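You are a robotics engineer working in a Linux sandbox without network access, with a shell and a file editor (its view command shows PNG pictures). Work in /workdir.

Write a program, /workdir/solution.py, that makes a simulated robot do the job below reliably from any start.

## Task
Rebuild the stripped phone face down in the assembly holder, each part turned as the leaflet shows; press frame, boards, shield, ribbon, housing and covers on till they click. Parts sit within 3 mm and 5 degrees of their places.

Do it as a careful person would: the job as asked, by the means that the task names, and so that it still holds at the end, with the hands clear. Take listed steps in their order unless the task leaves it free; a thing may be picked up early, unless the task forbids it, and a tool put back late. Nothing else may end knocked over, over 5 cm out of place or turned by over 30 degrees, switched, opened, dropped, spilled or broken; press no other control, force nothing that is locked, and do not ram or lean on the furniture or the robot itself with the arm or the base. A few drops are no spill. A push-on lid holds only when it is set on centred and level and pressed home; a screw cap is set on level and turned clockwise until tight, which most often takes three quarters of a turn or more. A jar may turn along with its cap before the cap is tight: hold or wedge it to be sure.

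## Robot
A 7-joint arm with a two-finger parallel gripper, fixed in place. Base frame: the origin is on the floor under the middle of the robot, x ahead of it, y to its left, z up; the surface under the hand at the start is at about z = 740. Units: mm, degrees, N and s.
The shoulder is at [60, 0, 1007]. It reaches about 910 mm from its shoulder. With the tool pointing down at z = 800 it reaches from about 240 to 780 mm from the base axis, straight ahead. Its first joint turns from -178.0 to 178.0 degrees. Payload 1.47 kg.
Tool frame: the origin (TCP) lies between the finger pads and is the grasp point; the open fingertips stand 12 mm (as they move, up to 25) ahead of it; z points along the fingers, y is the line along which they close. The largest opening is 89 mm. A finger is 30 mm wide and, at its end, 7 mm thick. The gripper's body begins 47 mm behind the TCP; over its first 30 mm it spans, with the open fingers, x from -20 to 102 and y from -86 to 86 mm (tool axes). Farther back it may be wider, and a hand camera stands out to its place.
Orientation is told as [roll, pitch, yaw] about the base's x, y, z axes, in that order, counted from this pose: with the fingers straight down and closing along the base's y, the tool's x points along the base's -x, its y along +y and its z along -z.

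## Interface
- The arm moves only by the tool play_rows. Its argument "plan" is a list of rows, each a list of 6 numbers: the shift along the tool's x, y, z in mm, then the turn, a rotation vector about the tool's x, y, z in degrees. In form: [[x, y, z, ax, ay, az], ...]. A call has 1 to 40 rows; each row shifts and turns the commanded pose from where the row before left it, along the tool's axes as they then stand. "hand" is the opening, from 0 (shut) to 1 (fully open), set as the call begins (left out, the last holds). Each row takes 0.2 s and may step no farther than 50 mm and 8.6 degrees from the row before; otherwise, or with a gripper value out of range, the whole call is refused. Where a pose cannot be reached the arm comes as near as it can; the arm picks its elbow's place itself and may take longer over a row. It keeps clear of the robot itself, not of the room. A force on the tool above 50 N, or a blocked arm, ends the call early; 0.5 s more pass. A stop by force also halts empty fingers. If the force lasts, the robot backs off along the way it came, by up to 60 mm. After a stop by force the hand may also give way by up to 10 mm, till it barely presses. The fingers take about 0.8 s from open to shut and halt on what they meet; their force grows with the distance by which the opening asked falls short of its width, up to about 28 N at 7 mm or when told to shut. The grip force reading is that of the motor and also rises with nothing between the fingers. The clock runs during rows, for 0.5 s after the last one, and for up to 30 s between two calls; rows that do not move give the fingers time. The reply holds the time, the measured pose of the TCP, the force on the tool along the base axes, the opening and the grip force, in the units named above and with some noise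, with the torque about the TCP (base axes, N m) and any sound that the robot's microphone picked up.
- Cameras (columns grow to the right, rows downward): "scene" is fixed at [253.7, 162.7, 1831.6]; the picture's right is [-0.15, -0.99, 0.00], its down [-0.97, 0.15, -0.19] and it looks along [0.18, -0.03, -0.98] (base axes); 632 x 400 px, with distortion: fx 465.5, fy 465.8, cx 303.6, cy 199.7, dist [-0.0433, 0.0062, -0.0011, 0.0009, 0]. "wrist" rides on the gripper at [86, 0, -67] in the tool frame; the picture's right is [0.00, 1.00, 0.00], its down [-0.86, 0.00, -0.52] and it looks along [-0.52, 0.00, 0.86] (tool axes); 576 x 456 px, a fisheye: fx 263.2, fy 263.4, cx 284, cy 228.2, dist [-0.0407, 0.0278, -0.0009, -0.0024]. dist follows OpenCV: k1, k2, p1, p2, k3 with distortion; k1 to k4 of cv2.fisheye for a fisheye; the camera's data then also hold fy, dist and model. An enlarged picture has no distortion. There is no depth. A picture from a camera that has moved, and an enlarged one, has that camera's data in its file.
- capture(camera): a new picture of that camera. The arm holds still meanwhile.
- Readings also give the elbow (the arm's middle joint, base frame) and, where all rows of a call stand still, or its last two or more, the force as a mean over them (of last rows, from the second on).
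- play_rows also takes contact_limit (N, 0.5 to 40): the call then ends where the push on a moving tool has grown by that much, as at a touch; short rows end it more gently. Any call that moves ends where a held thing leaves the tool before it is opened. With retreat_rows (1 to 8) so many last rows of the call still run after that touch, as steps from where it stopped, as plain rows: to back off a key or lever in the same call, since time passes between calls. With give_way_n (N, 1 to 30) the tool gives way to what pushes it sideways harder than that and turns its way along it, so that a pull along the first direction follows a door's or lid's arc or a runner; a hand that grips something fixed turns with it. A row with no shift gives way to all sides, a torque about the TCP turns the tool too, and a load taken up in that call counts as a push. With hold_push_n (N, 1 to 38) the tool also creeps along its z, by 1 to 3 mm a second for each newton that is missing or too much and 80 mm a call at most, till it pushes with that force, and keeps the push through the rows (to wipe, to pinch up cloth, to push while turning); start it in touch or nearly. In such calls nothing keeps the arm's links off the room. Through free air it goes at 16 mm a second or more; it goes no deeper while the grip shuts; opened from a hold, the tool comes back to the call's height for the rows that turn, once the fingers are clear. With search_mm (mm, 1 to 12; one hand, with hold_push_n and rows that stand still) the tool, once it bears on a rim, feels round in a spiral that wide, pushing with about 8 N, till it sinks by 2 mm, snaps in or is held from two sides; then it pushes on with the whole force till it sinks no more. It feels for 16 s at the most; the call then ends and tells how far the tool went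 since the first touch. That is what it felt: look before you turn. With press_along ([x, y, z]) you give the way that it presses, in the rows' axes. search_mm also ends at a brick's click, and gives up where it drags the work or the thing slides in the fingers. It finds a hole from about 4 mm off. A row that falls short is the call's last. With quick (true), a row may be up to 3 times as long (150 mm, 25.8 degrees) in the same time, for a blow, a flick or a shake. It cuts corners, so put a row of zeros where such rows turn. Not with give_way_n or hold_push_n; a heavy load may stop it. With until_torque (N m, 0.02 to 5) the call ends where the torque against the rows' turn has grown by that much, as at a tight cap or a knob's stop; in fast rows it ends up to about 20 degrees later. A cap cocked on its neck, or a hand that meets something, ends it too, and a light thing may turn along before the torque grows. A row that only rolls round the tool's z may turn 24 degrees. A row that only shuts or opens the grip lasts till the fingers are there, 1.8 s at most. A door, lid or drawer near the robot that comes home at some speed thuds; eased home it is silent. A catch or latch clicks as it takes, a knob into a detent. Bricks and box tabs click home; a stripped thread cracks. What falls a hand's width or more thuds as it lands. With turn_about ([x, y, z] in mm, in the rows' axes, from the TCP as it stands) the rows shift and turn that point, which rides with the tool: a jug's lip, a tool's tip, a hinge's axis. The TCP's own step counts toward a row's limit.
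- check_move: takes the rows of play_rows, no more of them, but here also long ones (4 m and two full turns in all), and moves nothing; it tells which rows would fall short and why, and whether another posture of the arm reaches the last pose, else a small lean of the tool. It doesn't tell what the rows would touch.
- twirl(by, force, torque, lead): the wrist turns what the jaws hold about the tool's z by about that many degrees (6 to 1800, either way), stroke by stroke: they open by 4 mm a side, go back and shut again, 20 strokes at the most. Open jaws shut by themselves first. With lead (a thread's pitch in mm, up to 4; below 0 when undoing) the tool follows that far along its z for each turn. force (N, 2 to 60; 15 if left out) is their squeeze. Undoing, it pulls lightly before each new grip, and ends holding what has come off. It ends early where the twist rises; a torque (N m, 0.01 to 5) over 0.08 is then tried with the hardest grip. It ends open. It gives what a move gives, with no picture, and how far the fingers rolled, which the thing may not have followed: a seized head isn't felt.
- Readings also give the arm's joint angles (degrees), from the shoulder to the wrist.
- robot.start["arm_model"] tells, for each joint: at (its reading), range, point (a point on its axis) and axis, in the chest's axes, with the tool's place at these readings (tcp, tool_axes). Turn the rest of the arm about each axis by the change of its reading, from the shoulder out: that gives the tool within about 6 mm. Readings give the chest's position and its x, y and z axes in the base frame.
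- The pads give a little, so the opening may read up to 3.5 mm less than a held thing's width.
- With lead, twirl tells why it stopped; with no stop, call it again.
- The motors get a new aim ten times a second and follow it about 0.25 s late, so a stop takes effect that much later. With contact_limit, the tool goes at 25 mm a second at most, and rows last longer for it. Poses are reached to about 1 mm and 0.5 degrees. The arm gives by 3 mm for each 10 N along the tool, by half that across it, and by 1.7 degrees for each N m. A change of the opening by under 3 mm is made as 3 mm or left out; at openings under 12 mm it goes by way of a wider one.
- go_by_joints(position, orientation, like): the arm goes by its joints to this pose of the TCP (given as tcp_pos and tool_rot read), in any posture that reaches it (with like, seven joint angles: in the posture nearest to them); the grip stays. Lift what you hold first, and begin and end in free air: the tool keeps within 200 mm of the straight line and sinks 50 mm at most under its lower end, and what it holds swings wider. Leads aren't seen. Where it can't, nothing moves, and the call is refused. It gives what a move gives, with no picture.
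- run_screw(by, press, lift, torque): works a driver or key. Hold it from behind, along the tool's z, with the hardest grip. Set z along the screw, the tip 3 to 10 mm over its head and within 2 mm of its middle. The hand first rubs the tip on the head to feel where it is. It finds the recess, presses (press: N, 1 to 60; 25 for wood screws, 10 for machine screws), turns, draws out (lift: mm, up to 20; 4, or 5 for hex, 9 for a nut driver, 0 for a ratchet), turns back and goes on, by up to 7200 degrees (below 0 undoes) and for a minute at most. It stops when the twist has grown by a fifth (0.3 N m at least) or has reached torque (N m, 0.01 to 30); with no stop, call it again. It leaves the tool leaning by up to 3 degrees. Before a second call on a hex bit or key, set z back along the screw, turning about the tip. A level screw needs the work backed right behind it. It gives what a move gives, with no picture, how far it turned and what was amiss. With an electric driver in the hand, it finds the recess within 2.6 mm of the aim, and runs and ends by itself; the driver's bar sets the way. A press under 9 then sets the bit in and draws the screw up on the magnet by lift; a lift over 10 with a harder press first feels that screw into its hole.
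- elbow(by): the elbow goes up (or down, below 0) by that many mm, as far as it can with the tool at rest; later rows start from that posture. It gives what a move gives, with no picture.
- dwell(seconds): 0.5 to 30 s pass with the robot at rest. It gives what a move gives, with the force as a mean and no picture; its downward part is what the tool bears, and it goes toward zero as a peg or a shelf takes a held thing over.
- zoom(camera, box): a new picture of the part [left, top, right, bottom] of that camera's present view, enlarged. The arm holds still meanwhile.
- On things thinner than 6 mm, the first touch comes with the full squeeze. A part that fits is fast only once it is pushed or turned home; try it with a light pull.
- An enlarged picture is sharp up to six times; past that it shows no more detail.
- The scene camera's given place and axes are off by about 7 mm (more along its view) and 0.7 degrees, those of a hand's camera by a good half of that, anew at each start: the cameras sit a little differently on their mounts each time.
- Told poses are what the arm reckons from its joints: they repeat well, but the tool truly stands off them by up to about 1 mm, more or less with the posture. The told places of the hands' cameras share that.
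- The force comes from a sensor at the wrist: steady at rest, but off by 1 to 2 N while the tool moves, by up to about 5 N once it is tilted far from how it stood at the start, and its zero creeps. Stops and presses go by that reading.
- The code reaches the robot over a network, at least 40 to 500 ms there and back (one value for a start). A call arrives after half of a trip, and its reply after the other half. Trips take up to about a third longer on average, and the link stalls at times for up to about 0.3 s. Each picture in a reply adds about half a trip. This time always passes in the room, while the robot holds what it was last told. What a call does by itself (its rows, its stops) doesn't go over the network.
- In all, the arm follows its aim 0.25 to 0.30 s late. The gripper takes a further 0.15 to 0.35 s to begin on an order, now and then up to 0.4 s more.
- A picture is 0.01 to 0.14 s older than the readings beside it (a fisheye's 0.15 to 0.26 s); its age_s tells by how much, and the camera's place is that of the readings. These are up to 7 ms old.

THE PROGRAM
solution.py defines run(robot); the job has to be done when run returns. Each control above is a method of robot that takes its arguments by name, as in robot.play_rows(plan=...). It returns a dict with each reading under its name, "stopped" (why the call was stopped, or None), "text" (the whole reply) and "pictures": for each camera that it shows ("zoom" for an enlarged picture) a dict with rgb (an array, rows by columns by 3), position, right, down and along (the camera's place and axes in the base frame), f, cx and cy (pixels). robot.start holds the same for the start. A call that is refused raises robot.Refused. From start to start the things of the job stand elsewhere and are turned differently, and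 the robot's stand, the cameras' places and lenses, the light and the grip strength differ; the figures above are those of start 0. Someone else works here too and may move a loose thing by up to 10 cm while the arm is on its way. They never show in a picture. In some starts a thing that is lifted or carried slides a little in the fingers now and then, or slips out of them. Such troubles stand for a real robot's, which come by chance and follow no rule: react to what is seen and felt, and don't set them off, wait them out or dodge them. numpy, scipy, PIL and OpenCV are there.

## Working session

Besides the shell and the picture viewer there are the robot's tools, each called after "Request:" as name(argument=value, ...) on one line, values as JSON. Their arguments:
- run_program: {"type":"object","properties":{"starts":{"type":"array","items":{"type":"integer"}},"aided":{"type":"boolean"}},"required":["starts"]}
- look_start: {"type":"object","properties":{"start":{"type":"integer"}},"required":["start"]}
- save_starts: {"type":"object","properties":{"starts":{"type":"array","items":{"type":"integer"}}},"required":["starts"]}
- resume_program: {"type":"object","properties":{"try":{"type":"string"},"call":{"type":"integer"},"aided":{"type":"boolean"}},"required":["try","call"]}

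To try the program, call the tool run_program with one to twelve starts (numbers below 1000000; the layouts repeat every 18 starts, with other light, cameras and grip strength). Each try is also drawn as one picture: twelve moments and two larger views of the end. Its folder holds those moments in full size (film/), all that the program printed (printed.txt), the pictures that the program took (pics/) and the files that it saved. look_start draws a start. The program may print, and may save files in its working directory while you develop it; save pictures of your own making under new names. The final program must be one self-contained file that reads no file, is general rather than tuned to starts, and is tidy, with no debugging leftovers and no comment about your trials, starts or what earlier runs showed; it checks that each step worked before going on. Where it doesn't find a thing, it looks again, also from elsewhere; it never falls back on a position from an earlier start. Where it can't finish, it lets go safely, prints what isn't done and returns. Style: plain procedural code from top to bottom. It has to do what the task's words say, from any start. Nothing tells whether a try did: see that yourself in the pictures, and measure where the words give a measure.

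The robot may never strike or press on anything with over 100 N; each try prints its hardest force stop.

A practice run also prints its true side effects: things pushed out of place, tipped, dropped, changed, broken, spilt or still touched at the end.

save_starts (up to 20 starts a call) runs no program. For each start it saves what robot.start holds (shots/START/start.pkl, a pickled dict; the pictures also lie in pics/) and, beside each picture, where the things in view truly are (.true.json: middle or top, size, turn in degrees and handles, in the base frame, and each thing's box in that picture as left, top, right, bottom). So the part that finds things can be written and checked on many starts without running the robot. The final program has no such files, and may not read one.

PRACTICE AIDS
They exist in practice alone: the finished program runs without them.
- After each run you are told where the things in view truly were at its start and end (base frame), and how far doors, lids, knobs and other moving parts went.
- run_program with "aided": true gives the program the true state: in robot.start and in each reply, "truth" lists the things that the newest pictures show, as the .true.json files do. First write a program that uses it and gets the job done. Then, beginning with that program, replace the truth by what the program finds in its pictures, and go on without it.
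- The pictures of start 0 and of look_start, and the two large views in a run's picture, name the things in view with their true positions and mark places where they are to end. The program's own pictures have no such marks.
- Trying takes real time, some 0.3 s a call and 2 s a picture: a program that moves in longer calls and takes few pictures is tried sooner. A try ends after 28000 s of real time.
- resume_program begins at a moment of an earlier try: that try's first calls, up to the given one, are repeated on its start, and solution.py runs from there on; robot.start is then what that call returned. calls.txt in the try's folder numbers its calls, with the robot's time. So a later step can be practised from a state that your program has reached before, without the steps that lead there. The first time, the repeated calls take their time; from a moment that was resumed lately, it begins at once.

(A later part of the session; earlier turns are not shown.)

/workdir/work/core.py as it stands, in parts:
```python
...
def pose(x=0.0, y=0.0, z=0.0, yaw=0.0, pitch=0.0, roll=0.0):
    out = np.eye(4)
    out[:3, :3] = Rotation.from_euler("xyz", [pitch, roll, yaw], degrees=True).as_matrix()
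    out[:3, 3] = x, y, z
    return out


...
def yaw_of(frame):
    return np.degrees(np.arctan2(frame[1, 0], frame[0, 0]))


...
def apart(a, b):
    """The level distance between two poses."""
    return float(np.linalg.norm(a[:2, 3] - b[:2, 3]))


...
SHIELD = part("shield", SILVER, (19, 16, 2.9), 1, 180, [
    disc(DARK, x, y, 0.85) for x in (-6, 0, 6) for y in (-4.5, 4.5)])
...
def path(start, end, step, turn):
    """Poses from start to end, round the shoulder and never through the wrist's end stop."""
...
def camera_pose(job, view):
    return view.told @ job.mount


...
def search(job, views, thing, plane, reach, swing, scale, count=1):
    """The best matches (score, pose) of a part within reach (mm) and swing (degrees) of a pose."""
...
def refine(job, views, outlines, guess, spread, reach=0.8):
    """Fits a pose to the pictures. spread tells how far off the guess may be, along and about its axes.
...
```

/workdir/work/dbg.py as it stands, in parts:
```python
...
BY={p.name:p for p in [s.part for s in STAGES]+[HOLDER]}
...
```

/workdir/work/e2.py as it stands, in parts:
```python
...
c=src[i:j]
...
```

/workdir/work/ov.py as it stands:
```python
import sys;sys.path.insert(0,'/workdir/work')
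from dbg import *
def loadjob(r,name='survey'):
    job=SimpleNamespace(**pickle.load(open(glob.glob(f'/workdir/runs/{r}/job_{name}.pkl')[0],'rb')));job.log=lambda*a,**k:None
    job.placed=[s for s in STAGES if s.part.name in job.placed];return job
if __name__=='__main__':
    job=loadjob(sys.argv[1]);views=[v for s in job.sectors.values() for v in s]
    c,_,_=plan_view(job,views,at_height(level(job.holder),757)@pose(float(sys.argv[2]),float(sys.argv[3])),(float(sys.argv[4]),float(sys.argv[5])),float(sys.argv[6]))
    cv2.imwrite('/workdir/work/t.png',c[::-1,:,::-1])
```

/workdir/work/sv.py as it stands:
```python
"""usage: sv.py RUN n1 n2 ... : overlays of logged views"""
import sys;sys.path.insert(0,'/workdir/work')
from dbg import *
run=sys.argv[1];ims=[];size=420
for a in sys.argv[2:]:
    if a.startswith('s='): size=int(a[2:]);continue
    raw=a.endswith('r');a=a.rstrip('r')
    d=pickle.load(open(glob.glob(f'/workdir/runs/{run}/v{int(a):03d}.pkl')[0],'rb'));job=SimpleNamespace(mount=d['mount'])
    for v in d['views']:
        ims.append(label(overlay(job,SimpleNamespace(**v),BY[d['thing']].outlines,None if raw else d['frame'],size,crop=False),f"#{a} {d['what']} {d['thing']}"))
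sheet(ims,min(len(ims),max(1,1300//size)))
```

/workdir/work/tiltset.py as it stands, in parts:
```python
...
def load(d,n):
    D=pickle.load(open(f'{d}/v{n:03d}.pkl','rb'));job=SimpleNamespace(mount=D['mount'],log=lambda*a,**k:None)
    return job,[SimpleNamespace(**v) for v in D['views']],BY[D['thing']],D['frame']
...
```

View /workdir/work/t.png

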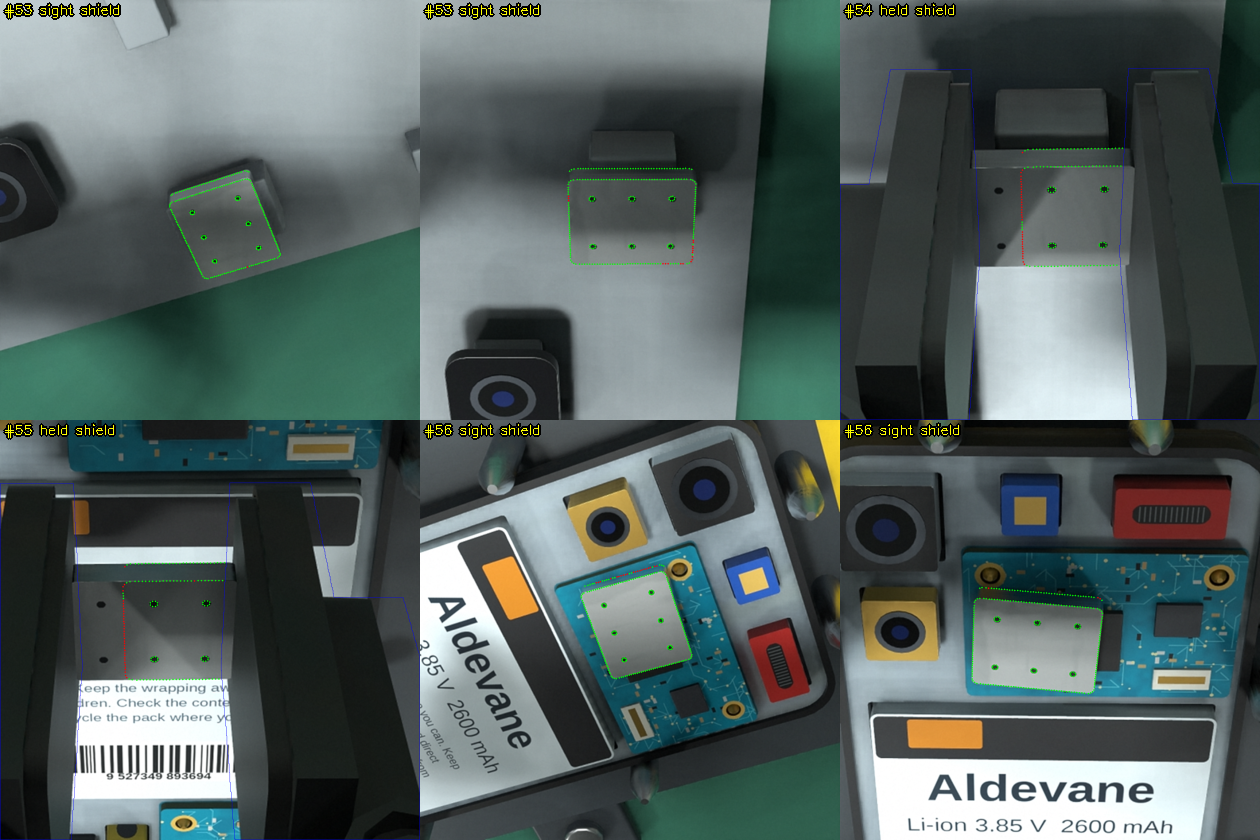

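```bash
cd /workdir; cat work/mv.py; python3 work/mv.py 041_start56 403 407 | cut -c1-220;  python3 work/mv.py 041_start56 421 425 | cut -c1-220; grep -E "felt|bias" runs/041_start56/log.txt | cut -c1-200; grep -E " placed " runs/041_start56/log.txt | cut -c1-120; grep -E " press | touched" runs/041_start56/log.txt | cut -c1-120
```

```text
import pickle,sys,numpy as np
def load(d):
    out=[]
    with open(d+'/moves.pkl','rb') as f:
        while True:
            try: out.append(pickle.load(f))
            except EOFError: break
    return out
if __name__=='__main__':
    a,b=int(sys.argv[2]),int(sys.argv[3])
    for c,n,k,aim,r in load(sys.argv[1]):
        if a<=c<=b:
            kk={x:y for x,y in k.items() if x!='plan'}
            print(c,n,len(k.get('plan',[])),kk,r['t'],r['tcp_pos'],r['tool_rot'],r['ft_force'],r['opening'],r['finger_force'],r['stopped'])
  31    49 bias [ 1.    0.61 -0.17] (0.17 86.43 67.70 | -0.08 | 148.8 0.0) [array([ 0.08, -0.04,  0.07]), array([ 0.  ,  0.1 , -0.01]), array([-0.09,  0.02, -0.12]), array([ 0.05,  0.  , -0.12]), arra
  35    59 felt -0.46 (-0.83 -2.81 -4.44 | 0.08 | -0.4 0.2) (447.81 75.64 749.54 | -90.05 | -0.0 -0.1)
  62   149 placed screen 1 (0.15 0.27 0.17 | -0.08 | 0.0 -0.1) 0 
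  86   209 placed frame 1 (-0.00 0.10 1.41 | -0.17 | 0.0 -0.0) -1 
  95   248 placed frame 2 (0.27 -0.45 0.14 | -0.09 | -0.0 -0.1) 0 
 131   334 placed large board 1 (-0.05 0.08 1.48 | -0.14 | -0.3 -0.1) -1 
 139   358 placed large board 2 (0.02 -0.01 0.22 | -0.07 | -0.2 -0.1) 0 
 164   414 placed small board 1 (0.16 0.20 1.32 | -0.42 | -0.1 -0.2) -1 
 172   434 placed small board 2 (0.02 -0.03 0.10 | -0.41 | -0.2 -0.2) 0 
 196   487 placed gold camera 1 (0.00 0.36 0.11 | 0.14 | -0.1 0.3) 0 
 225   545 placed large camera 1 (0.11 0.24 0.14 | 0.21 | 0.1 0.1) 0 
 248   595 placed ear speaker 1 (-0.17 -0.39 0.03 | -0.03 | -0.1 -0.0) 0 
 269   637 placed selfie camera 1 (-0.07 0.08 -0.31 | 0.07 | -0.0 -0.0) 0 
 295   692 placed vibration motor 1 (-0.06 0.49 -0.17 | 0.41 | -0.1 0.1) 0 
 320   744 placed loudspeaker 1 (0.24 -0.08 -0.15 | -0.06 | -0.1 -0.0) 0 
 349   804 placed headphone jack 1 (-0.14 0.44 0.03 | -0.69 | -0.0 -0.0) 0 
 371   857 placed battery 1 (0.03 0.15 -0.01 | -0.55 | -0.1 -0.0) 0 
  89   233 press 14 None (-0.27 0.18 -2.55 | -0.02 | 0.5 0.2) [-2.3, -0.4, 15.9]
  90   236 press 17 snap (-0.02 0.48 -3.45 | -0.12 | 0.5 0.3) [-2.5, -0.9, 19.7]
 134   346 press 14 snap (-2.14 0.73 0.67 | 0.03 | 0.7 0.1) [-1.4, 0.2, 15.2]
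 167   422 press 14 snap (-4.48 3.56 2.39 | -0.46 | 0.2 0.3) [-1.4, 1.0, 15.4]
 414   958 touched -0.93
 482  1144 touched -1.12Traceback (most recent call last):
  File "/workdir/work/mv.py", line 11, in <module>
    for c,n,k,aim,r in load(sys.argv[1]):
                       ~~~~^^^^^^^^^^^^^
  File "/workdir/work/mv.py", line 4, in load
    with open(d+'/moves.pkl','rb') as f:
         ~~~~^^^^^^^^^^^^^^^^^^^^^
FileNotFoundError: [Errno 2] No such file or directory: '041_start56/moves.pkl'
Traceback (most recent call last):
  File "/workdir/work/mv.py", line 11, in <module>
    for c,n,k,aim,r in load(sys.argv[1]):
                       ~~~~^^^^^^^^^^^^^
  File "/workdir/work/mv.py", line 4, in load
    with open(d+'/moves.pkl','rb') as f:
         ~~~~^^^^^^^^^^^^^^^^^^^^^
FileNotFoundError: [Errno 2] No such file or directory: '041_start56/moves.pkl'
```

```bash
cd /workdir; python3 work/mv.py runs/041_start56 403 406 | cut -c1-230;  python3 work/mv.py runs/041_start56 421 424 | cut -c1-230; python3 work/mv.py runs/041_start56 413 415 | cut -c1-230; echo;  python3 work/mv.py runs/041_start52 85 88 | cut -c1-230; grep -E "PINCH|gripped" runs/041_start56/log.txt | tail -14
```

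```text
403 play_rows 8 {'hand': 0.29213483146067415} 926.8 [487.9, 82.2, 803.7] [0.1, 11.9, 177.4] [-0.2, -0.8, 0.8] 25.5 0.0 None
404 play_rows 3 {'contact_limit': 3.0} 928.2 [488.2, 82.2, 800.7] [0.1, 11.8, 177.4] [-0.1, -0.9, 0.8] 25.5 0.0 None
405 play_rows 10 {'contact_limit': 3.0} 930.6 [488.3, 81.7, 795.5] [0.1, 11.8, 177.4] [-0.3, -0.9, 1.5] 25.5 0.5 stopped in row 8: the force on the tool changed by as much as was asked; the commanded pose now lies on the row's lin
406 play_rows 5 {'hand': 0.07865168539325842} 933.0 [488.3, 81.7, 795.7] [0.1, 11.8, 177.4] [-0.3, -1.1, 1.3] 7.3 0.0 None
421 play_rows 21 {'hand': 0.25842696629213485} 982.5 [477.9, 74.8, 803.0] [-0.1, 0.0, -94.3] [-0.2, -1.1, 1.0] 22.4 0.0 None
422 play_rows 3 {'contact_limit': 3.0} 983.9 [478.0, 75.0, 797.7] [-0.1, 0.0, -94.3] [0.0, -0.9, 0.9] 22.4 0.0 None
423 play_rows 9 {'contact_limit': 3.0} 986.3 [479.2, 74.7, 793.0] [0.3, 0.0, -94.3] [-0.2, -0.9, 2.6] 22.9 0.9 stopped in row 8: the force on the tool changed by as much as was asked; the commanded pose now lies on the row's line,
424 play_rows 5 {'hand': 0.0449438202247191} 988.7 [478.4, 74.7, 793.2] [-0.2, -0.1, -94.3] [-0.1, -1.1, 1.1] 3.3 0.2 None
413 play_rows 8 {'hand': 0.0} 954.9 [474.4, 86.1, 801.2] [0.0, 0.1, 164.8] [0.0, -0.9, 1.0] 0.0 19.9 None
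414 play_rows 14 {'contact_limit': 2.0} 957.8 [474.7, 86.2, 792.0] [0.0, 0.1, 164.8] [-0.4, -1.3, 2.0] 0.0 20.5 stopped in row 10: the force on the tool changed by as much as was asked; the commanded pose now lies on the row's lin
415 play_rows 20 {'hold_push_n': 3.0} 962.6 [459.2, 90.6, 790.5] [0.0, 0.1, 164.8] [0.0, -0.9, 1.1] 0.0 20.0 None

85 play_rows 24 {'hand': 0.1348314606741573} 188.1 [490.7, -72.3, 798.6] [-0.1, 12.0, -175.8] [0.2, 0.3, 0.2] 11.8 0.0 None
86 play_rows 9 {'contact_limit': 3.0} 190.7 [490.4, -71.6, 779.9] [-0.1, 12.0, -175.8] [0.1, 0.2, 0.2] 11.8 0.1 None
87 play_rows 9 {'contact_limit': 3.0} 193.2 [490.8, -71.0, 772.4] [-0.1, 12.0, -175.8] [0.3, 0.0, 0.0] 11.8 0.0 stopped in row 8: the force on the tool changed by as much as was asked; the commanded pose now lies on the row's line
88 play_rows 5 {'hand': 0.0} 195.4 [491.0, -72.6, 774.4] [0.0, 12.1, -175.8] [-0.1, -0.8, 3.3] 0.0 22.1 None
 405   931 PINCH 1.08 1.46
 406   933 gripped 7.30 0.00 [-0.3, -1.1, 1.3]
 423   986 PINCH 0.98 2.48
 424   989 gripped 3.30 0.20 [-0.1, -1.1, 1.1]
 433  1010 PINCH 0.48 1.71
 434  1013 gripped 7.70 0.00 [-0.1, -0.8, 1.2]
 443  1037 PINCH 1.31 1.60
 444  1040 gripped 2.90 0.10 [-0.3, -1.0, 0.7]
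 453  1063 PINCH 0.21 1.43
 454  1065 gripped 4.80 0.00 [-0.2, -1.0, 1.2]
 463  1090 PINCH -0.84 1.68
 464  1092 gripped 4.40 12.30 [-1.5, -14.7, 7.8]
 473  1116 PINCH 0.08 1.60
 474  1118 gripped 5.90 0.70 [-1.4, -1.8, 4.8]
```

```bash
cd /workdir; awk '$1>=82 && $1<=200' runs/041_start52/log.txt | grep -v -E " (spot|settle|base) " | cut -c1-150 | head -48; echo; awk '$1>=323' runs/041_start55/log.txt | grep -E " (placed|prod|coax|touched|dragged|NOPICK|PINCH|LOST|drag\?|guesses) " | cut -c1-120 | head -30
```

```text
  82   173 face 0.03 (483.74 -72.17 748.14 | -175.82 | 0.0 0.0) #3
  84   181 face 0.73 (483.74 -72.17 748.14 | 4.18 | 0.0 0.0) #4
  84   181 grip (11.17 -0.00 0.89 | -90.00 | 12.0 0.0) False 26.82
  87   193 PINCH -1.13 2.23
  88   195 gripped 0.00 22.10 [-0.1, -0.8, 3.3]
  89   198 NOPICK None
  92   203 side? 0 0.79 (484.37 -73.32 752.00 | -171.86 | 0.0 0.0)
  94   206 side? None 0.63 (484.92 -68.56 749.00 | -162.25 | 0.0 0.0)
  98   213 sight selfie camera 0.25 0.81 (486.65 -72.28 745.59 | -180.00 | -0.4 0.7) #5
  98   213 side? None 0.59 (484.05 -72.49 749.00 | -175.88 | 0.0 0.0)
 102   224 sight selfie camera 0.25 0.80 (485.99 -72.23 743.89 | 179.98 | -0.8 0.6) #6
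 102   224 side? 0 0.38 (390.51 167.63 752.00 | -114.14 | 0.0 0.0)
 106   236 sight selfie camera 0.21 0.58 (374.55 166.77 754.57 | -86.62 | -30.7 25.0) #7
 106   236 side? 0 0.37 (556.62 185.80 752.00 | 142.30 | 0.0 0.0)
 110   247 sight selfie camera 0.19 0.53 (558.84 181.39 761.07 | -83.46 | -13.9 -13.8) #8
 110   247 side? 0 0.37 (422.73 38.78 752.00 | -166.27 | 0.0 0.0)
 114   258 side? None 0.32 (389.19 168.07 749.00 | -155.12 | 0.0 0.0)
 118   268 sight selfie camera 0.24 0.51 (374.86 165.31 758.55 | -144.32 | -18.0 6.5) #9
 122   279 sight selfie camera 0.86 0.73 (487.05 -72.41 745.44 | -89.63 | 0.1 0.0) #10
 122   279 stray selfie camera (487.05 -72.41 745.44 | -89.63 | 0.1 0.0) (97.62 -9.13 -4.06 | 0.37 | -0.0 -0.1) False
 122   279 SNAP strays
 126   291 sight screen 0.71 0.67 (450.08 294.92 754.23 | -121.46 | -0.2 0.0) #11
 126   291 grip (0.00 0.00 -8.00 | 0.00 | 0.0 0.0) True 0.00
 129   308 gripped 66.10 27.90 [0.1, 0.0, 0.7]
 130   308 held screen 0.99 0.99 (0.75 -0.71 -12.23 | -0.15 | 0.1 0.5) #12
 133   315 held screen 0.93 0.93 (0.79 -0.66 -12.02 | -0.14 | 0.1 0.6) #13
 138   324 down False (0.11 -0.17 0.79 | 0.01 | -0.1 0.7) [0.0, 0.4, -0.6]
 144   338 sight screen 0.65 0.84 (496.20 24.81 759.46 | -89.95 | 0.0 0.1) #14
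 144   338 inspect 0.84 (0.02 0.04 0.17 | 0.04 | -0.1 -0.1) 0.83 (0.02 0.00 0.16 | 0.04 | -0.0 -0.1)
 144   338 placed screen 1 (0.02 0.00 0.16 | 0.04 | -0.0 -0.1) 0 
 144   338 SNAP screen
 148   353 sight frame 0.54 0.83 (502.15 380.35 757.08 | -121.48 | -0.1 -0.0) #15
 148   353 grip (0.00 0.00 -8.00 | 0.00 | 0.0 0.0) True 4.00
 152   368 gripped 66.10 28.40 [0.2, 0.5, 0.1]
 153   368 held frame 0.89 0.89 (0.72 0.07 -12.23 | -0.18 | 0.1 0.7) #16
 156   375 held frame 0.84 0.84 (0.75 0.15 -12.07 | -0.14 | 0.1 0.7) #17
 162   386 down True (0.08 0.10 7.86 | -0.08 | 0.1 0.7) [0.2, 0.2, -1.0]
 168   400 sight frame 0.53 0.74 (496.14 24.54 765.08 | -89.97 | -0.1 -0.2) #18
 168   400 inspect 0.74 (0.14 -0.07 1.20 | -0.03 | -0.1 -0.3) 0.83 (0.10 0.04 1.45 | 0.02 | 0.0 -0.1)
 168   400 placed frame 1 (0.10 0.04 1.45 | 0.02 | 0.0 -0.1) -1 
 171   423 press 14 None (-0.10 0.09 -2.67 | 0.03 | 0.5 -0.1) [-1.2, 0.1, 15.2]
 172   426 press 17 snap (-0.40 0.29 -3.57 | 0.03 | 0.5 -0.1) [-1.4, -0.8, 19.3]
 177   438 sight frame 0.56 0.75 (495.79 25.08 764.18 | -90.02 | -0.0 0.0) #19
 177   438 inspect 0.75 (-0.14 -0.51 0.26 | -0.01 | -0.0 -0.1) 0.82 (-0.15 -0.50 0.24 | -0.02 | -0.0 -0.1)
 177   438 placed frame 2 (-0.15 -0.50 0.24 | -0.02 | -0.0 -0.1) 0 
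 177   438 SNAP frame
 181   463 sight large board 0.81 0.87 (575.48 -99.44 753.33 | -89.89 | -1.0 0.3) #20
 181   463 grip (0.00 7.00 -6.50 | 0.00 | 0.0 0.0) True 7.27

 323   730 placed vibration motor 1 (-0.65 0.15 1.01 | -0.96 | 4.3 22.4) 0 
 323   730 prod 4.83 2.38 [np.float64(-2.2790332451718998), np.float64(-2.0790332451718996), np.float64(-2.0790332451718
 325   740 prod down (-0.17 0.24 -0.03 | 0.26 | 0.0 0.3) False
 326   742 prod end (0.04 0.46 -0.22 | 0.17 | 0.0 0.2) False [0.6, 0.1, 0.9]
 331   755 placed vibration motor 2 (0.42 -0.16 -0.28 | -0.45 | -0.2 -0.1) 0 
 356   803 placed loudspeaker 1 (-0.15 -0.21 -0.12 | -0.10 | -0.1 0.0) 0 
 379   845 placed headphone jack 1 (-0.31 -0.36 -0.06 | -0.22 | -0.2 0.1) 0 
 402   891 placed battery 1 (0.10 0.32 0.23 | 0.03 | 0.1 0.2) 0 
 420   945 guesses shield [(0.63, 323.0, 93.0, -75), (0.4, 255.0, 133.0, 13), (0.38, 269.0, 70.0, -75)]
 452   993 guesses shield [(0.87, 323.0, 94.0, -77), (0.6, 514.0, -117.0, -78), (0.51, 213.0, -389.0, 173), (0.45, 513.0
 512  1183 PINCH -0.80 2.39
 528  1210 placed shield 1 (0.10 -0.04 1.41 | -0.12 | -0.2 0.1) -1 
 536  1230 placed shield 2 (-0.00 0.06 0.23 | -0.20 | -0.2 0.1) 0 
 570  1297 placed ribbon 1 (-0.35 -0.20 1.76 | 0.05 | 0.0 0.3) -1 
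 578  1320 placed ribbon 2 (-0.59 -0.16 0.57 | -0.07 | -0.0 0.3) 0 
 604  1376 placed housing 1 (-0.20 -0.06 1.31 | -0.09 | 0.0 0.0) -1 
 615  1416 placed housing 2 (-0.34 -0.45 0.04 | -0.06 | -0.0 -0.0) 0 
 637  1484 placed back plate 1 (-0.14 -0.63 1.63 | 0.01 | 0.0 -0.1) -1 
 647  1511 placed back plate 2 (0.10 -0.39 0.48 | 0.07 | 0.0 0.1) 0 
 669  1565 placed lens cover 1 (-0.01 -0.18 1.21 | 0.05 | 0.1 -0.2) -1 
 678  1587 placed lens cover 2 (0.05 -0.17 -0.02 | 0.04 | 0.2 -0.3) 0 
```

```bash
cd /workdir; python3 work/sv.py 041_start52 s=325 2 4 5r 6r
```

```text
(no output)
```

View /workdir/work/t.png

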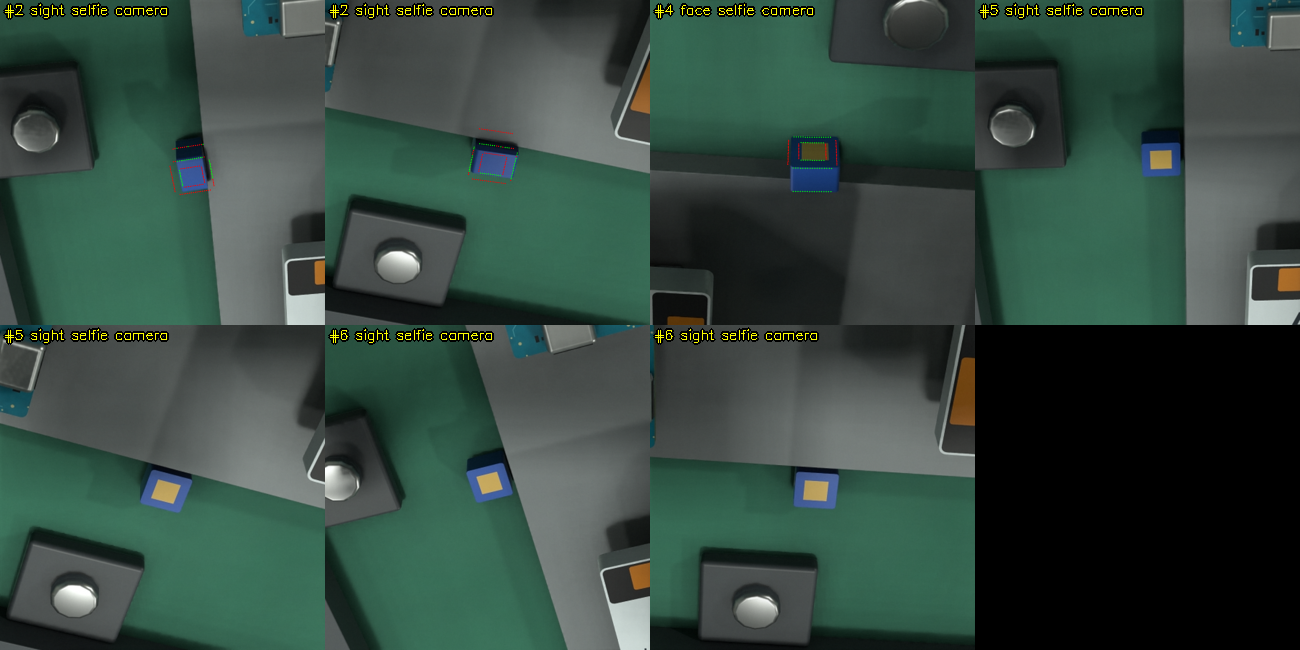

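```bash
cd /workdir; awk '$1>=403 && $1<=528' runs/041_start55/log.txt | grep -v -E " (settle|base) " | cut -c1-130 | head -64
```

```text
 404   900 spot shield 0.40 (309.20 87.47 755.90 | -77.20 | 0.0 0.0)
 406   904 spot shield 0.32 (311.88 80.83 755.90 | -76.83 | 0.0 0.0)
 406   904 sight shield 0.40 0.25 (307.72 78.34 744.71 | -76.48 | -0.2 -0.2) #60
 408   911 spot shield 0.19 (213.84 274.73 755.90 | -89.74 | 0.0 0.0)
 410   915 spot shield 0.51 (220.23 261.96 755.90 | -90.11 | 0.0 0.0)
 410   915 sight shield 0.51 0.50 (210.10 261.98 742.45 | -90.41 | -17.7 0.7) #61
 412   922 spot shield 0.21 (214.45 379.28 755.90 | 179.33 | 0.0 0.0)
 414   926 spot shield 0.46 (218.43 388.71 755.90 | -179.42 | 0.0 0.0)
 414   926 sight shield 0.46 0.25 (223.72 385.60 767.18 | -179.08 | 2.0 -4.5) #62
 416   934 spot shield 0.37 (514.10 -118.68 755.90 | -77.47 | 0.0 0.0)
 418   939 spot shield 0.21 (516.43 -117.82 755.90 | -76.22 | 0.0 0.0)
 418   939 sight shield 0.37 0.44 (514.09 -118.50 752.68 | -78.15 | 2.3 0.3) #63
 420   945 guesses shield [(0.63, 323.0, 93.0, -75), (0.4, 255.0, 133.0, 13), (0.38, 269.0, 70.0, -75)]
 422   950 spot shield 0.33 (309.35 81.42 747.90 | -77.20 | 0.0 0.0)
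 424   954 spot shield 0.45 (320.99 92.14 747.90 | -76.83 | 0.0 0.0)
 424   954 sight shield 0.45 0.21 (316.33 90.98 754.93 | -76.96 | 0.1 -0.4) #64
 426   958 spot shield 0.28 (259.09 116.40 747.90 | -166.27 | 0.0 0.0)
 428   963 spot shield 0.35 (255.89 124.39 747.90 | -166.03 | 0.0 0.0)
 428   963 sight shield 0.35 0.25 (265.49 120.64 757.12 | -166.42 | 0.0 -0.1) #65
 430   971 spot shield 0.18 (267.33 71.01 747.90 | -78.07 | 0.0 0.0)
 432   976 spot shield 0.29 (267.00 79.66 747.90 | -76.69 | 0.0 0.0)
 432   976 sight shield 0.29 0.11 (273.23 79.22 757.54 | -76.56 | 0.1 0.1) #66
 452   993 guesses shield [(0.87, 323.0, 94.0, -77), (0.6, 514.0, -117.0, -78), (0.51, 213.0, -389.0, 173), (0.45, 513.0, -291.0, 
 454  1008 spot shield 0.34 (308.78 84.41 751.90 | -76.86 | 0.0 0.0)
 456  1013 spot shield 0.33 (322.96 93.16 751.90 | -75.47 | 0.0 0.0)
 456  1013 sight shield 0.34 0.24 (316.54 91.37 755.49 | -76.57 | -0.0 -0.2) #67
 458  1019 spot shield 0.35 (513.25 -116.52 751.90 | -77.13 | 0.0 0.0)
 460  1024 spot shield 0.26 (513.82 -118.99 751.90 | -76.75 | 0.0 0.0)
 460  1024 sight shield 0.35 0.46 (514.54 -118.64 754.70 | -77.07 | 11.7 0.2) #68
 462  1031 spot shield 0.24 (211.15 -389.91 751.90 | -0.12 | 0.0 0.0)
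 464  1035 spot shield 0.02 (215.84 -376.59 751.90 | -0.63 | 0.0 0.0)
 466  1040 spot shield 0.69 (513.40 -288.68 751.90 | -96.06 | 0.0 0.0)
 468  1044 spot shield 0.53 (511.01 -291.68 751.90 | -95.69 | 0.0 0.0)
 468  1044 sight shield 0.69 0.54 (513.41 -290.40 753.47 | -96.86 | -5.9 7.1) #69
 468  1044 side? 0 1.14 (457.83 7.67 760.00 | -1.24 | 0.0 0.0)
 470  1072 spot shield 0.69 (433.96 4.11 760.00 | -0.75 | 0.0 0.0)
 472  1076 spot shield 0.58 (447.57 -0.60 760.00 | 0.91 | 0.0 0.0)
 472  1076 sight shield 0.69 0.74 (445.54 5.41 771.08 | -0.21 | -20.1 0.1) #70
 472  1076 side? 0 1.14 (451.31 7.82 760.00 | -1.24 | 0.0 0.0)
 474  1081 spot shield 0.72 (429.23 4.09 760.00 | -0.59 | 0.0 0.0)
 476  1085 spot shield 0.60 (442.86 -0.45 760.00 | -0.06 | 0.0 0.0)
 476  1085 sight shield 0.72 0.72 (441.20 5.42 770.91 | -0.23 | -20.1 0.1) #71
 476  1085 side? 0 1.14 (456.42 3.39 760.00 | -1.24 | 0.0 0.0)
 478  1091 spot shield 0.68 (434.24 4.44 760.00 | -0.75 | 0.0 0.0)
 480  1095 spot shield 0.57 (444.65 -0.57 760.00 | -0.22 | 0.0 0.0)
 480  1095 sight shield 0.68 0.57 (447.50 7.12 772.81 | -1.33 | -9.2 1.6) #72
 480  1095 side? 90 1.13 (463.25 9.17 763.00 | 3.69 | 0.0 0.0)
 482  1101 spot shield 0.76 (454.45 4.32 763.00 | -179.88 | 0.0 0.0)
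 484  1105 spot shield 0.45 (440.51 3.76 763.00 | -179.88 | 0.0 0.0)
 484  1105 sight shield 0.76 0.67 (437.65 4.47 762.11 | 179.81 | -0.5 0.1) #73
 484  1105 side? 90 1.05 (449.60 9.29 763.00 | 3.69 | 0.0 0.0)
 486  1112 spot shield 0.75 (442.15 4.74 763.00 | -179.74 | 0.0 0.0)
 488  1116 spot shield 0.41 (431.62 3.83 763.00 | -179.74 | 0.0 0.0)
 488  1116 sight shield 0.75 0.53 (433.24 5.35 758.42 | 179.84 | 0.2 0.0) #74
 488  1116 side? 90 1.04 (442.48 9.27 763.00 | -4.14 | 0.0 0.0)
 490  1122 spot shield 0.73 (419.70 4.86 763.00 | -0.57 | 0.0 0.0)
 492  1126 spot shield 0.57 (433.87 1.72 763.00 | -0.57 | 0.0 0.0)
 492  1126 sight shield 0.73 0.71 (433.83 5.89 771.57 | -0.06 | -0.4 -0.0) #75
 492  1126 side? None 0.97 (322.18 92.77 746.90 | -74.57 | 0.0 0.0)
 494  1130 spot shield 0.36 (309.17 80.53 746.90 | -76.32 | 0.0 0.0)
 496  1134 spot shield 0.47 (319.44 92.17 746.90 | -77.57 | 0.0 0.0)
 496  1134 sight shield 0.69 0.94 (325.12 93.21 755.06 | -76.52 | -0.4 -0.1) #76
 496  1134 grip (0.00 13.00 -6.50 | 0.00 | 0.0 0.0) False 10.35
 499  1146 gripped 18.90 28.30 [-0.1, 0.3, 0.2]
```

```bash
cd /workdir; python3 work/sv.py 041_start55 s=325 60 64 67 76; awk '$1>=499 && $1<=528' runs/041_start55/log.txt | grep -v -E " (settle|base|spot) " | cut -c1-130
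```

```text
 499  1146 gripped 18.90 28.30 [-0.1, 0.3, 0.2]
 503  1158 aside shield (279.27 -177.25 742.90 | -0.07 | 0.0 0.0) (279.84 -184.76 749.92 | 0.23 | 72.8 -0.2)
 509  1174 sight shield 0.75 0.97 (279.37 -177.10 742.69 | -179.94 | -0.1 -0.1) #77
 509  1174 grip (0.00 2.00 -2.39 | 0.00 | 0.0 0.0) True 9.48
 512  1183 PINCH -0.80 2.39
 513  1186 gripped 18.90 27.50 [0.2, 0.0, 0.7]
 514  1186 held shield 1.00 0.75 (0.23 -2.98 -22.54 | -0.13 | -0.3 -1.6) #78
 517  1192 held shield 1.00 0.76 (0.18 -2.99 -22.61 | -0.18 | 0.0 -1.5) #79
 522  1198 down True (0.36 -0.15 1.22 | -0.05 | 0.0 -1.5) [0.4, 0.2, 1.3]
 528  1210 sight shield 0.62 0.87 (485.51 -30.39 768.43 | -89.61 | -4.4 -0.4) #80
 528  1210 inspect 0.87 (0.17 -0.05 1.42 | 0.54 | -4.4 -0.5) 0.99 (0.10 -0.04 1.41 | -0.12 | -0.2 0.1)
 528  1210 placed shield 1 (0.10 -0.04 1.41 | -0.12 | -0.2 0.1) -1 
```

View /workdir/work/t.png

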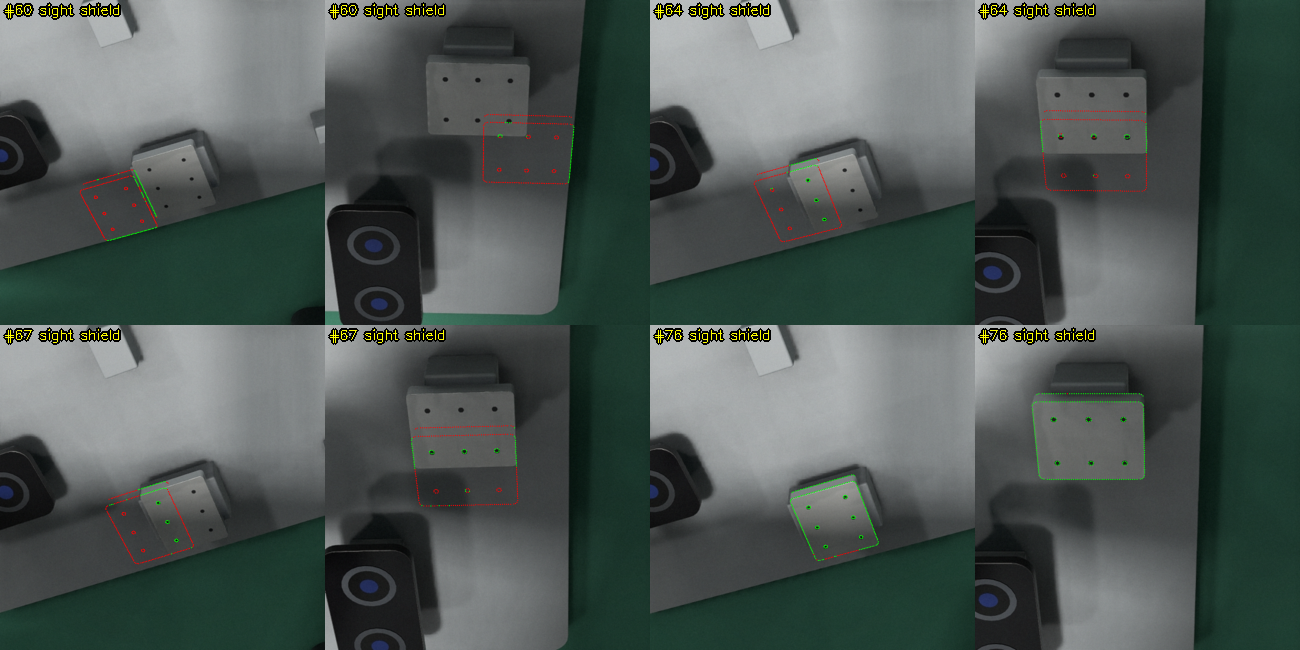

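```bash
cd /workdir/work; cat > sp.py <<'EOF'
import sys;sys.path.insert(0,'/workdir/work')
from ov import *
import re,collections,core
from multiprocessing import Pool
def cases(runs):
    C=[]
    for d in sorted(sum((glob.glob('/workdir/runs/%s_*'%r) for r in runs),[])):
        L=open(d+'/log.txt').read().split('\n')
        for l,nx in zip(L,L[1:]):
            m=re.search(r' sight ([a-z ]+?) (-?[0-9.]+) .* #(\d+)',l)
            if m and re.search(r' (grip|base|stray) ',nx): C.append((d,int(m.group(3)),m.group(1)))
    return C
def spot2(job, view, thing, guess, reach, swing):
    radius = np.linalg.norm(thing.size[:2]) / 2
    rough = search(job, [view], thing, guess, reach, swing, min(3.0, 70 / radius), 40)
    kept=[]
    for score, frame in rough:
        if score > 0.5 * rough[0][0] and all(apart(frame, other) > 2.5 for _, other in kept): kept.append((score, frame))
    out=[]
    for score, frame in kept[:4]:
        for fine, frame in search(job, [view], thing, frame, 1.8, max(1.0, 60 / radius), min(5.0, 240 / radius)):
            share=refine(job,[view],thing.outlines,frame,(1,1,0.1,.2,.2,2),0.6)[1] if len(kept)>1 else 0
            out.append((score,fine,share,frame))
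    return out
def one(a):
    d,n,name=a
    D=pickle.load(open(f'{d}/v{n:03d}.pkl','rb'));job=SimpleNamespace(mount=D['mount']);th=BY[name];T=D['frame'];out=[]
    if T[2,2]<.995: return out
    rng=np.random.default_rng(n)
    for i,v in enumerate(D['views']):
        v=SimpleNamespace(**v);eye=camera_pose(job,v)[:3,3]
        dz=rng.uniform(-8,3) if rng.random()<.4 else rng.uniform(-1,1);z=T[2,3]+dz
        p=eye+(T[:3,3]-eye)*(z-eye[2])/(T[2,3]-eye[2])
        g=pose(*(p[:2]+rng.uniform(-5,5,2)),z,yaw_of(T)+rng.uniform(-4,4))
        t=time.time();R=spot2(job,v,th,g,*((22,25),(14,10))[i])
        out.append((d.split('/')[-1],n,i,name,dz,time.time()-t,[(s,f,sh,np.hypot(*(F[:2,3]-p[:2]))) for s,f,sh,F in R]))
    return out
if __name__=='__main__':
    C=cases(['041'])+[c for c in cases(['035','038']) if c[2] in('shield',)]
    print(len(C));cv2.setNumThreads(1)
    with Pool(2) as p: R=sum(p.map(one,C,4),[])
    pickle.dump(R,open('sp.pkl','wb'))
EOF
timeout 575 python3 sp.py; cat > sp2.py <<'EOF'
import pickle,collections,numpy as np
R=pickle.load(open('sp.pkl','rb'));print(len(R),np.mean([r[5] for r in R]))
for nm,key in dict(old=lambda c:c[0],fine=lambda c:c[1],both=lambda c:c[0]+c[1],share=lambda c:c[2],mix=lambda c:c[2]+.5*max(c[:2]),mix1=lambda c:c[2]+max(c[:2]),mix2=lambda c:c[2]+c[0]+c[1],oracle=lambda c:-c[3]).items():
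    bad=collections.Counter(r[3] for r in R if not r[6] or max(r[6],key=key)[3]>(2 if r[3] not in('screen','frame','housing','back plate') else 3.5))
    print(nm,sum(bad.values()),dict(bad))
EOF
python3 sp2.py
```

```text
583
1148 0.2511640940809084
old 9 {'battery': 2, 'ribbon': 3, 'back plate': 3, 'shield': 1}
fine 11 {'battery': 2, 'ribbon': 4, 'back plate': 3, 'shield': 2}
both 10 {'battery': 2, 'ribbon': 3, 'back plate': 3, 'shield': 2}
share 14 {'battery': 2, 'screen': 1, 'ribbon': 5, 'shield': 2, 'back plate': 4}
mix 10 {'battery': 2, 'ribbon': 4, 'shield': 1, 'back plate': 3}
mix1 9 {'battery': 2, 'ribbon': 4, 'back plate': 3}
mix2 9 {'battery': 2, 'ribbon': 4, 'back plate': 3}
oracle 7 {'battery': 2, 'ribbon': 3, 'back plate': 2}
```

```bash
cd /workdir/work; cat > sp3.py <<'EOF'
from sp import *
T=pickle.load(open('/workdir/runs/041_start55/v076.pkl','rb'))['frame']
for n in (60,64,67,76):
    D=pickle.load(open(f'/workdir/runs/041_start55/v{n:03d}.pkl','rb'));job=SimpleNamespace(mount=D['mount'])
    for i,v in enumerate(D['views']):
        v=SimpleNamespace(**v);eye=camera_pose(job,v)[:3,3]
        for z in (755.9,747.9):
            p=eye+(T[:3,3]-eye)*(z-eye[2])/(T[2,3]-eye[2]);g=pose(323,93,z,-76)
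            R=spot2(job,v,SHIELD,g,22,25)
            m=search(job,[v],SHIELD,g,22,25,3.5,1)[0]
            print(n,i,z,' | '.join('%.2f %.2f %.2f d%.1f'%(s,f,sh,np.hypot(*(F[:2,3]-p[:2]))) for s,f,sh,F in R),' || 3.5: %.2f d%.1f'%(m[0],np.hypot(*(m[1][:2,3]-p[:2]))))
EOF
python3 sp3.py
```

```text
60 0 755.9 0.39 0.20 0.36 d17.1 | 0.36 0.36 0.88 d0.4 | 0.30 0.13 0.15 d23.1 | 0.29 0.12 0.15 d22.8  || 3.5: 0.40 d0.2
60 0 747.9 0.31 0.18 0.33 d17.8 | 0.28 0.14 0.25 d17.5 | 0.24 0.14 0.54 d0.7 | 0.22 0.13 0.39 d2.0  || 3.5: 0.19 d16.7
60 1 755.9 0.83 0.74 0.00 d0.4  || 3.5: 0.83 d0.4
60 1 747.9 0.50 0.22 0.52 d0.7 | 0.29 0.23 0.52 d0.7  || 3.5: 0.36 d0.7
64 0 755.9 0.36 0.39 0.88 d0.1 | 0.35 0.18 0.30 d16.1 | 0.27 0.11 0.13 d24.4 | 0.25 0.23 0.42 d5.8  || 3.5: 0.38 d0.0
64 0 747.9 0.33 0.18 0.31 d16.9 | 0.25 0.14 0.55 d0.8 | 0.22 0.11 0.27 d17.4 | 0.20 0.07 0.08 d19.5  || 3.5: 0.20 d16.6
64 1 755.9 0.79 0.70 0.00 d0.3  || 3.5: 0.80 d0.4
64 1 747.9 0.48 0.21 0.53 d0.9 | 0.29 0.20 0.53 d0.9 | 0.28 0.13 0.24 d19.7 | 0.24 0.21 0.52 d0.6  || 3.5: 0.33 d0.9
67 0 755.9 0.37 0.38 0.90 d0.1 | 0.34 0.18 0.37 d16.9 | 0.30 0.12 0.20 d23.0 | 0.28 0.11 0.20 d21.8  || 3.5: 0.40 d0.2
67 0 747.9 0.32 0.19 0.40 d17.6 | 0.28 0.12 0.20 d21.1 | 0.25 0.15 0.54 d0.9 | 0.25 0.13 0.29 d17.3  || 3.5: 0.21 d16.4
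67 1 755.9 0.82 0.74 0.00 d0.2  || 3.5: 0.79 d0.1
67 1 747.9 0.50 0.23 0.50 d0.5 | 0.28 0.13 0.24 d19.9 | 0.26 0.13 0.50 d1.9  || 3.5: 0.34 d0.5
76 0 755.9 0.37 0.36 0.91 d0.2 | 0.35 0.18 0.31 d16.3 | 0.25 0.11 0.13 d24.0 | 0.25 0.23 0.42 d5.8  || 3.5: 0.38 d0.1
76 0 747.9 0.34 0.18 0.36 d17.6 | 0.26 0.14 0.55 d0.8 | 0.21 0.11 0.26 d17.5 | 0.20 0.14 0.55 d0.7  || 3.5: 0.21 d16.9
76 1 755.9 0.80 0.69 0.00 d0.1  || 3.5: 0.79 d0.1
76 1 747.9 0.50 0.23 0.43 d0.7 | 0.32 0.21 0.54 d0.9 | 0.26 0.13 0.32 d19.7  || 3.5: 0.35 d0.3
```

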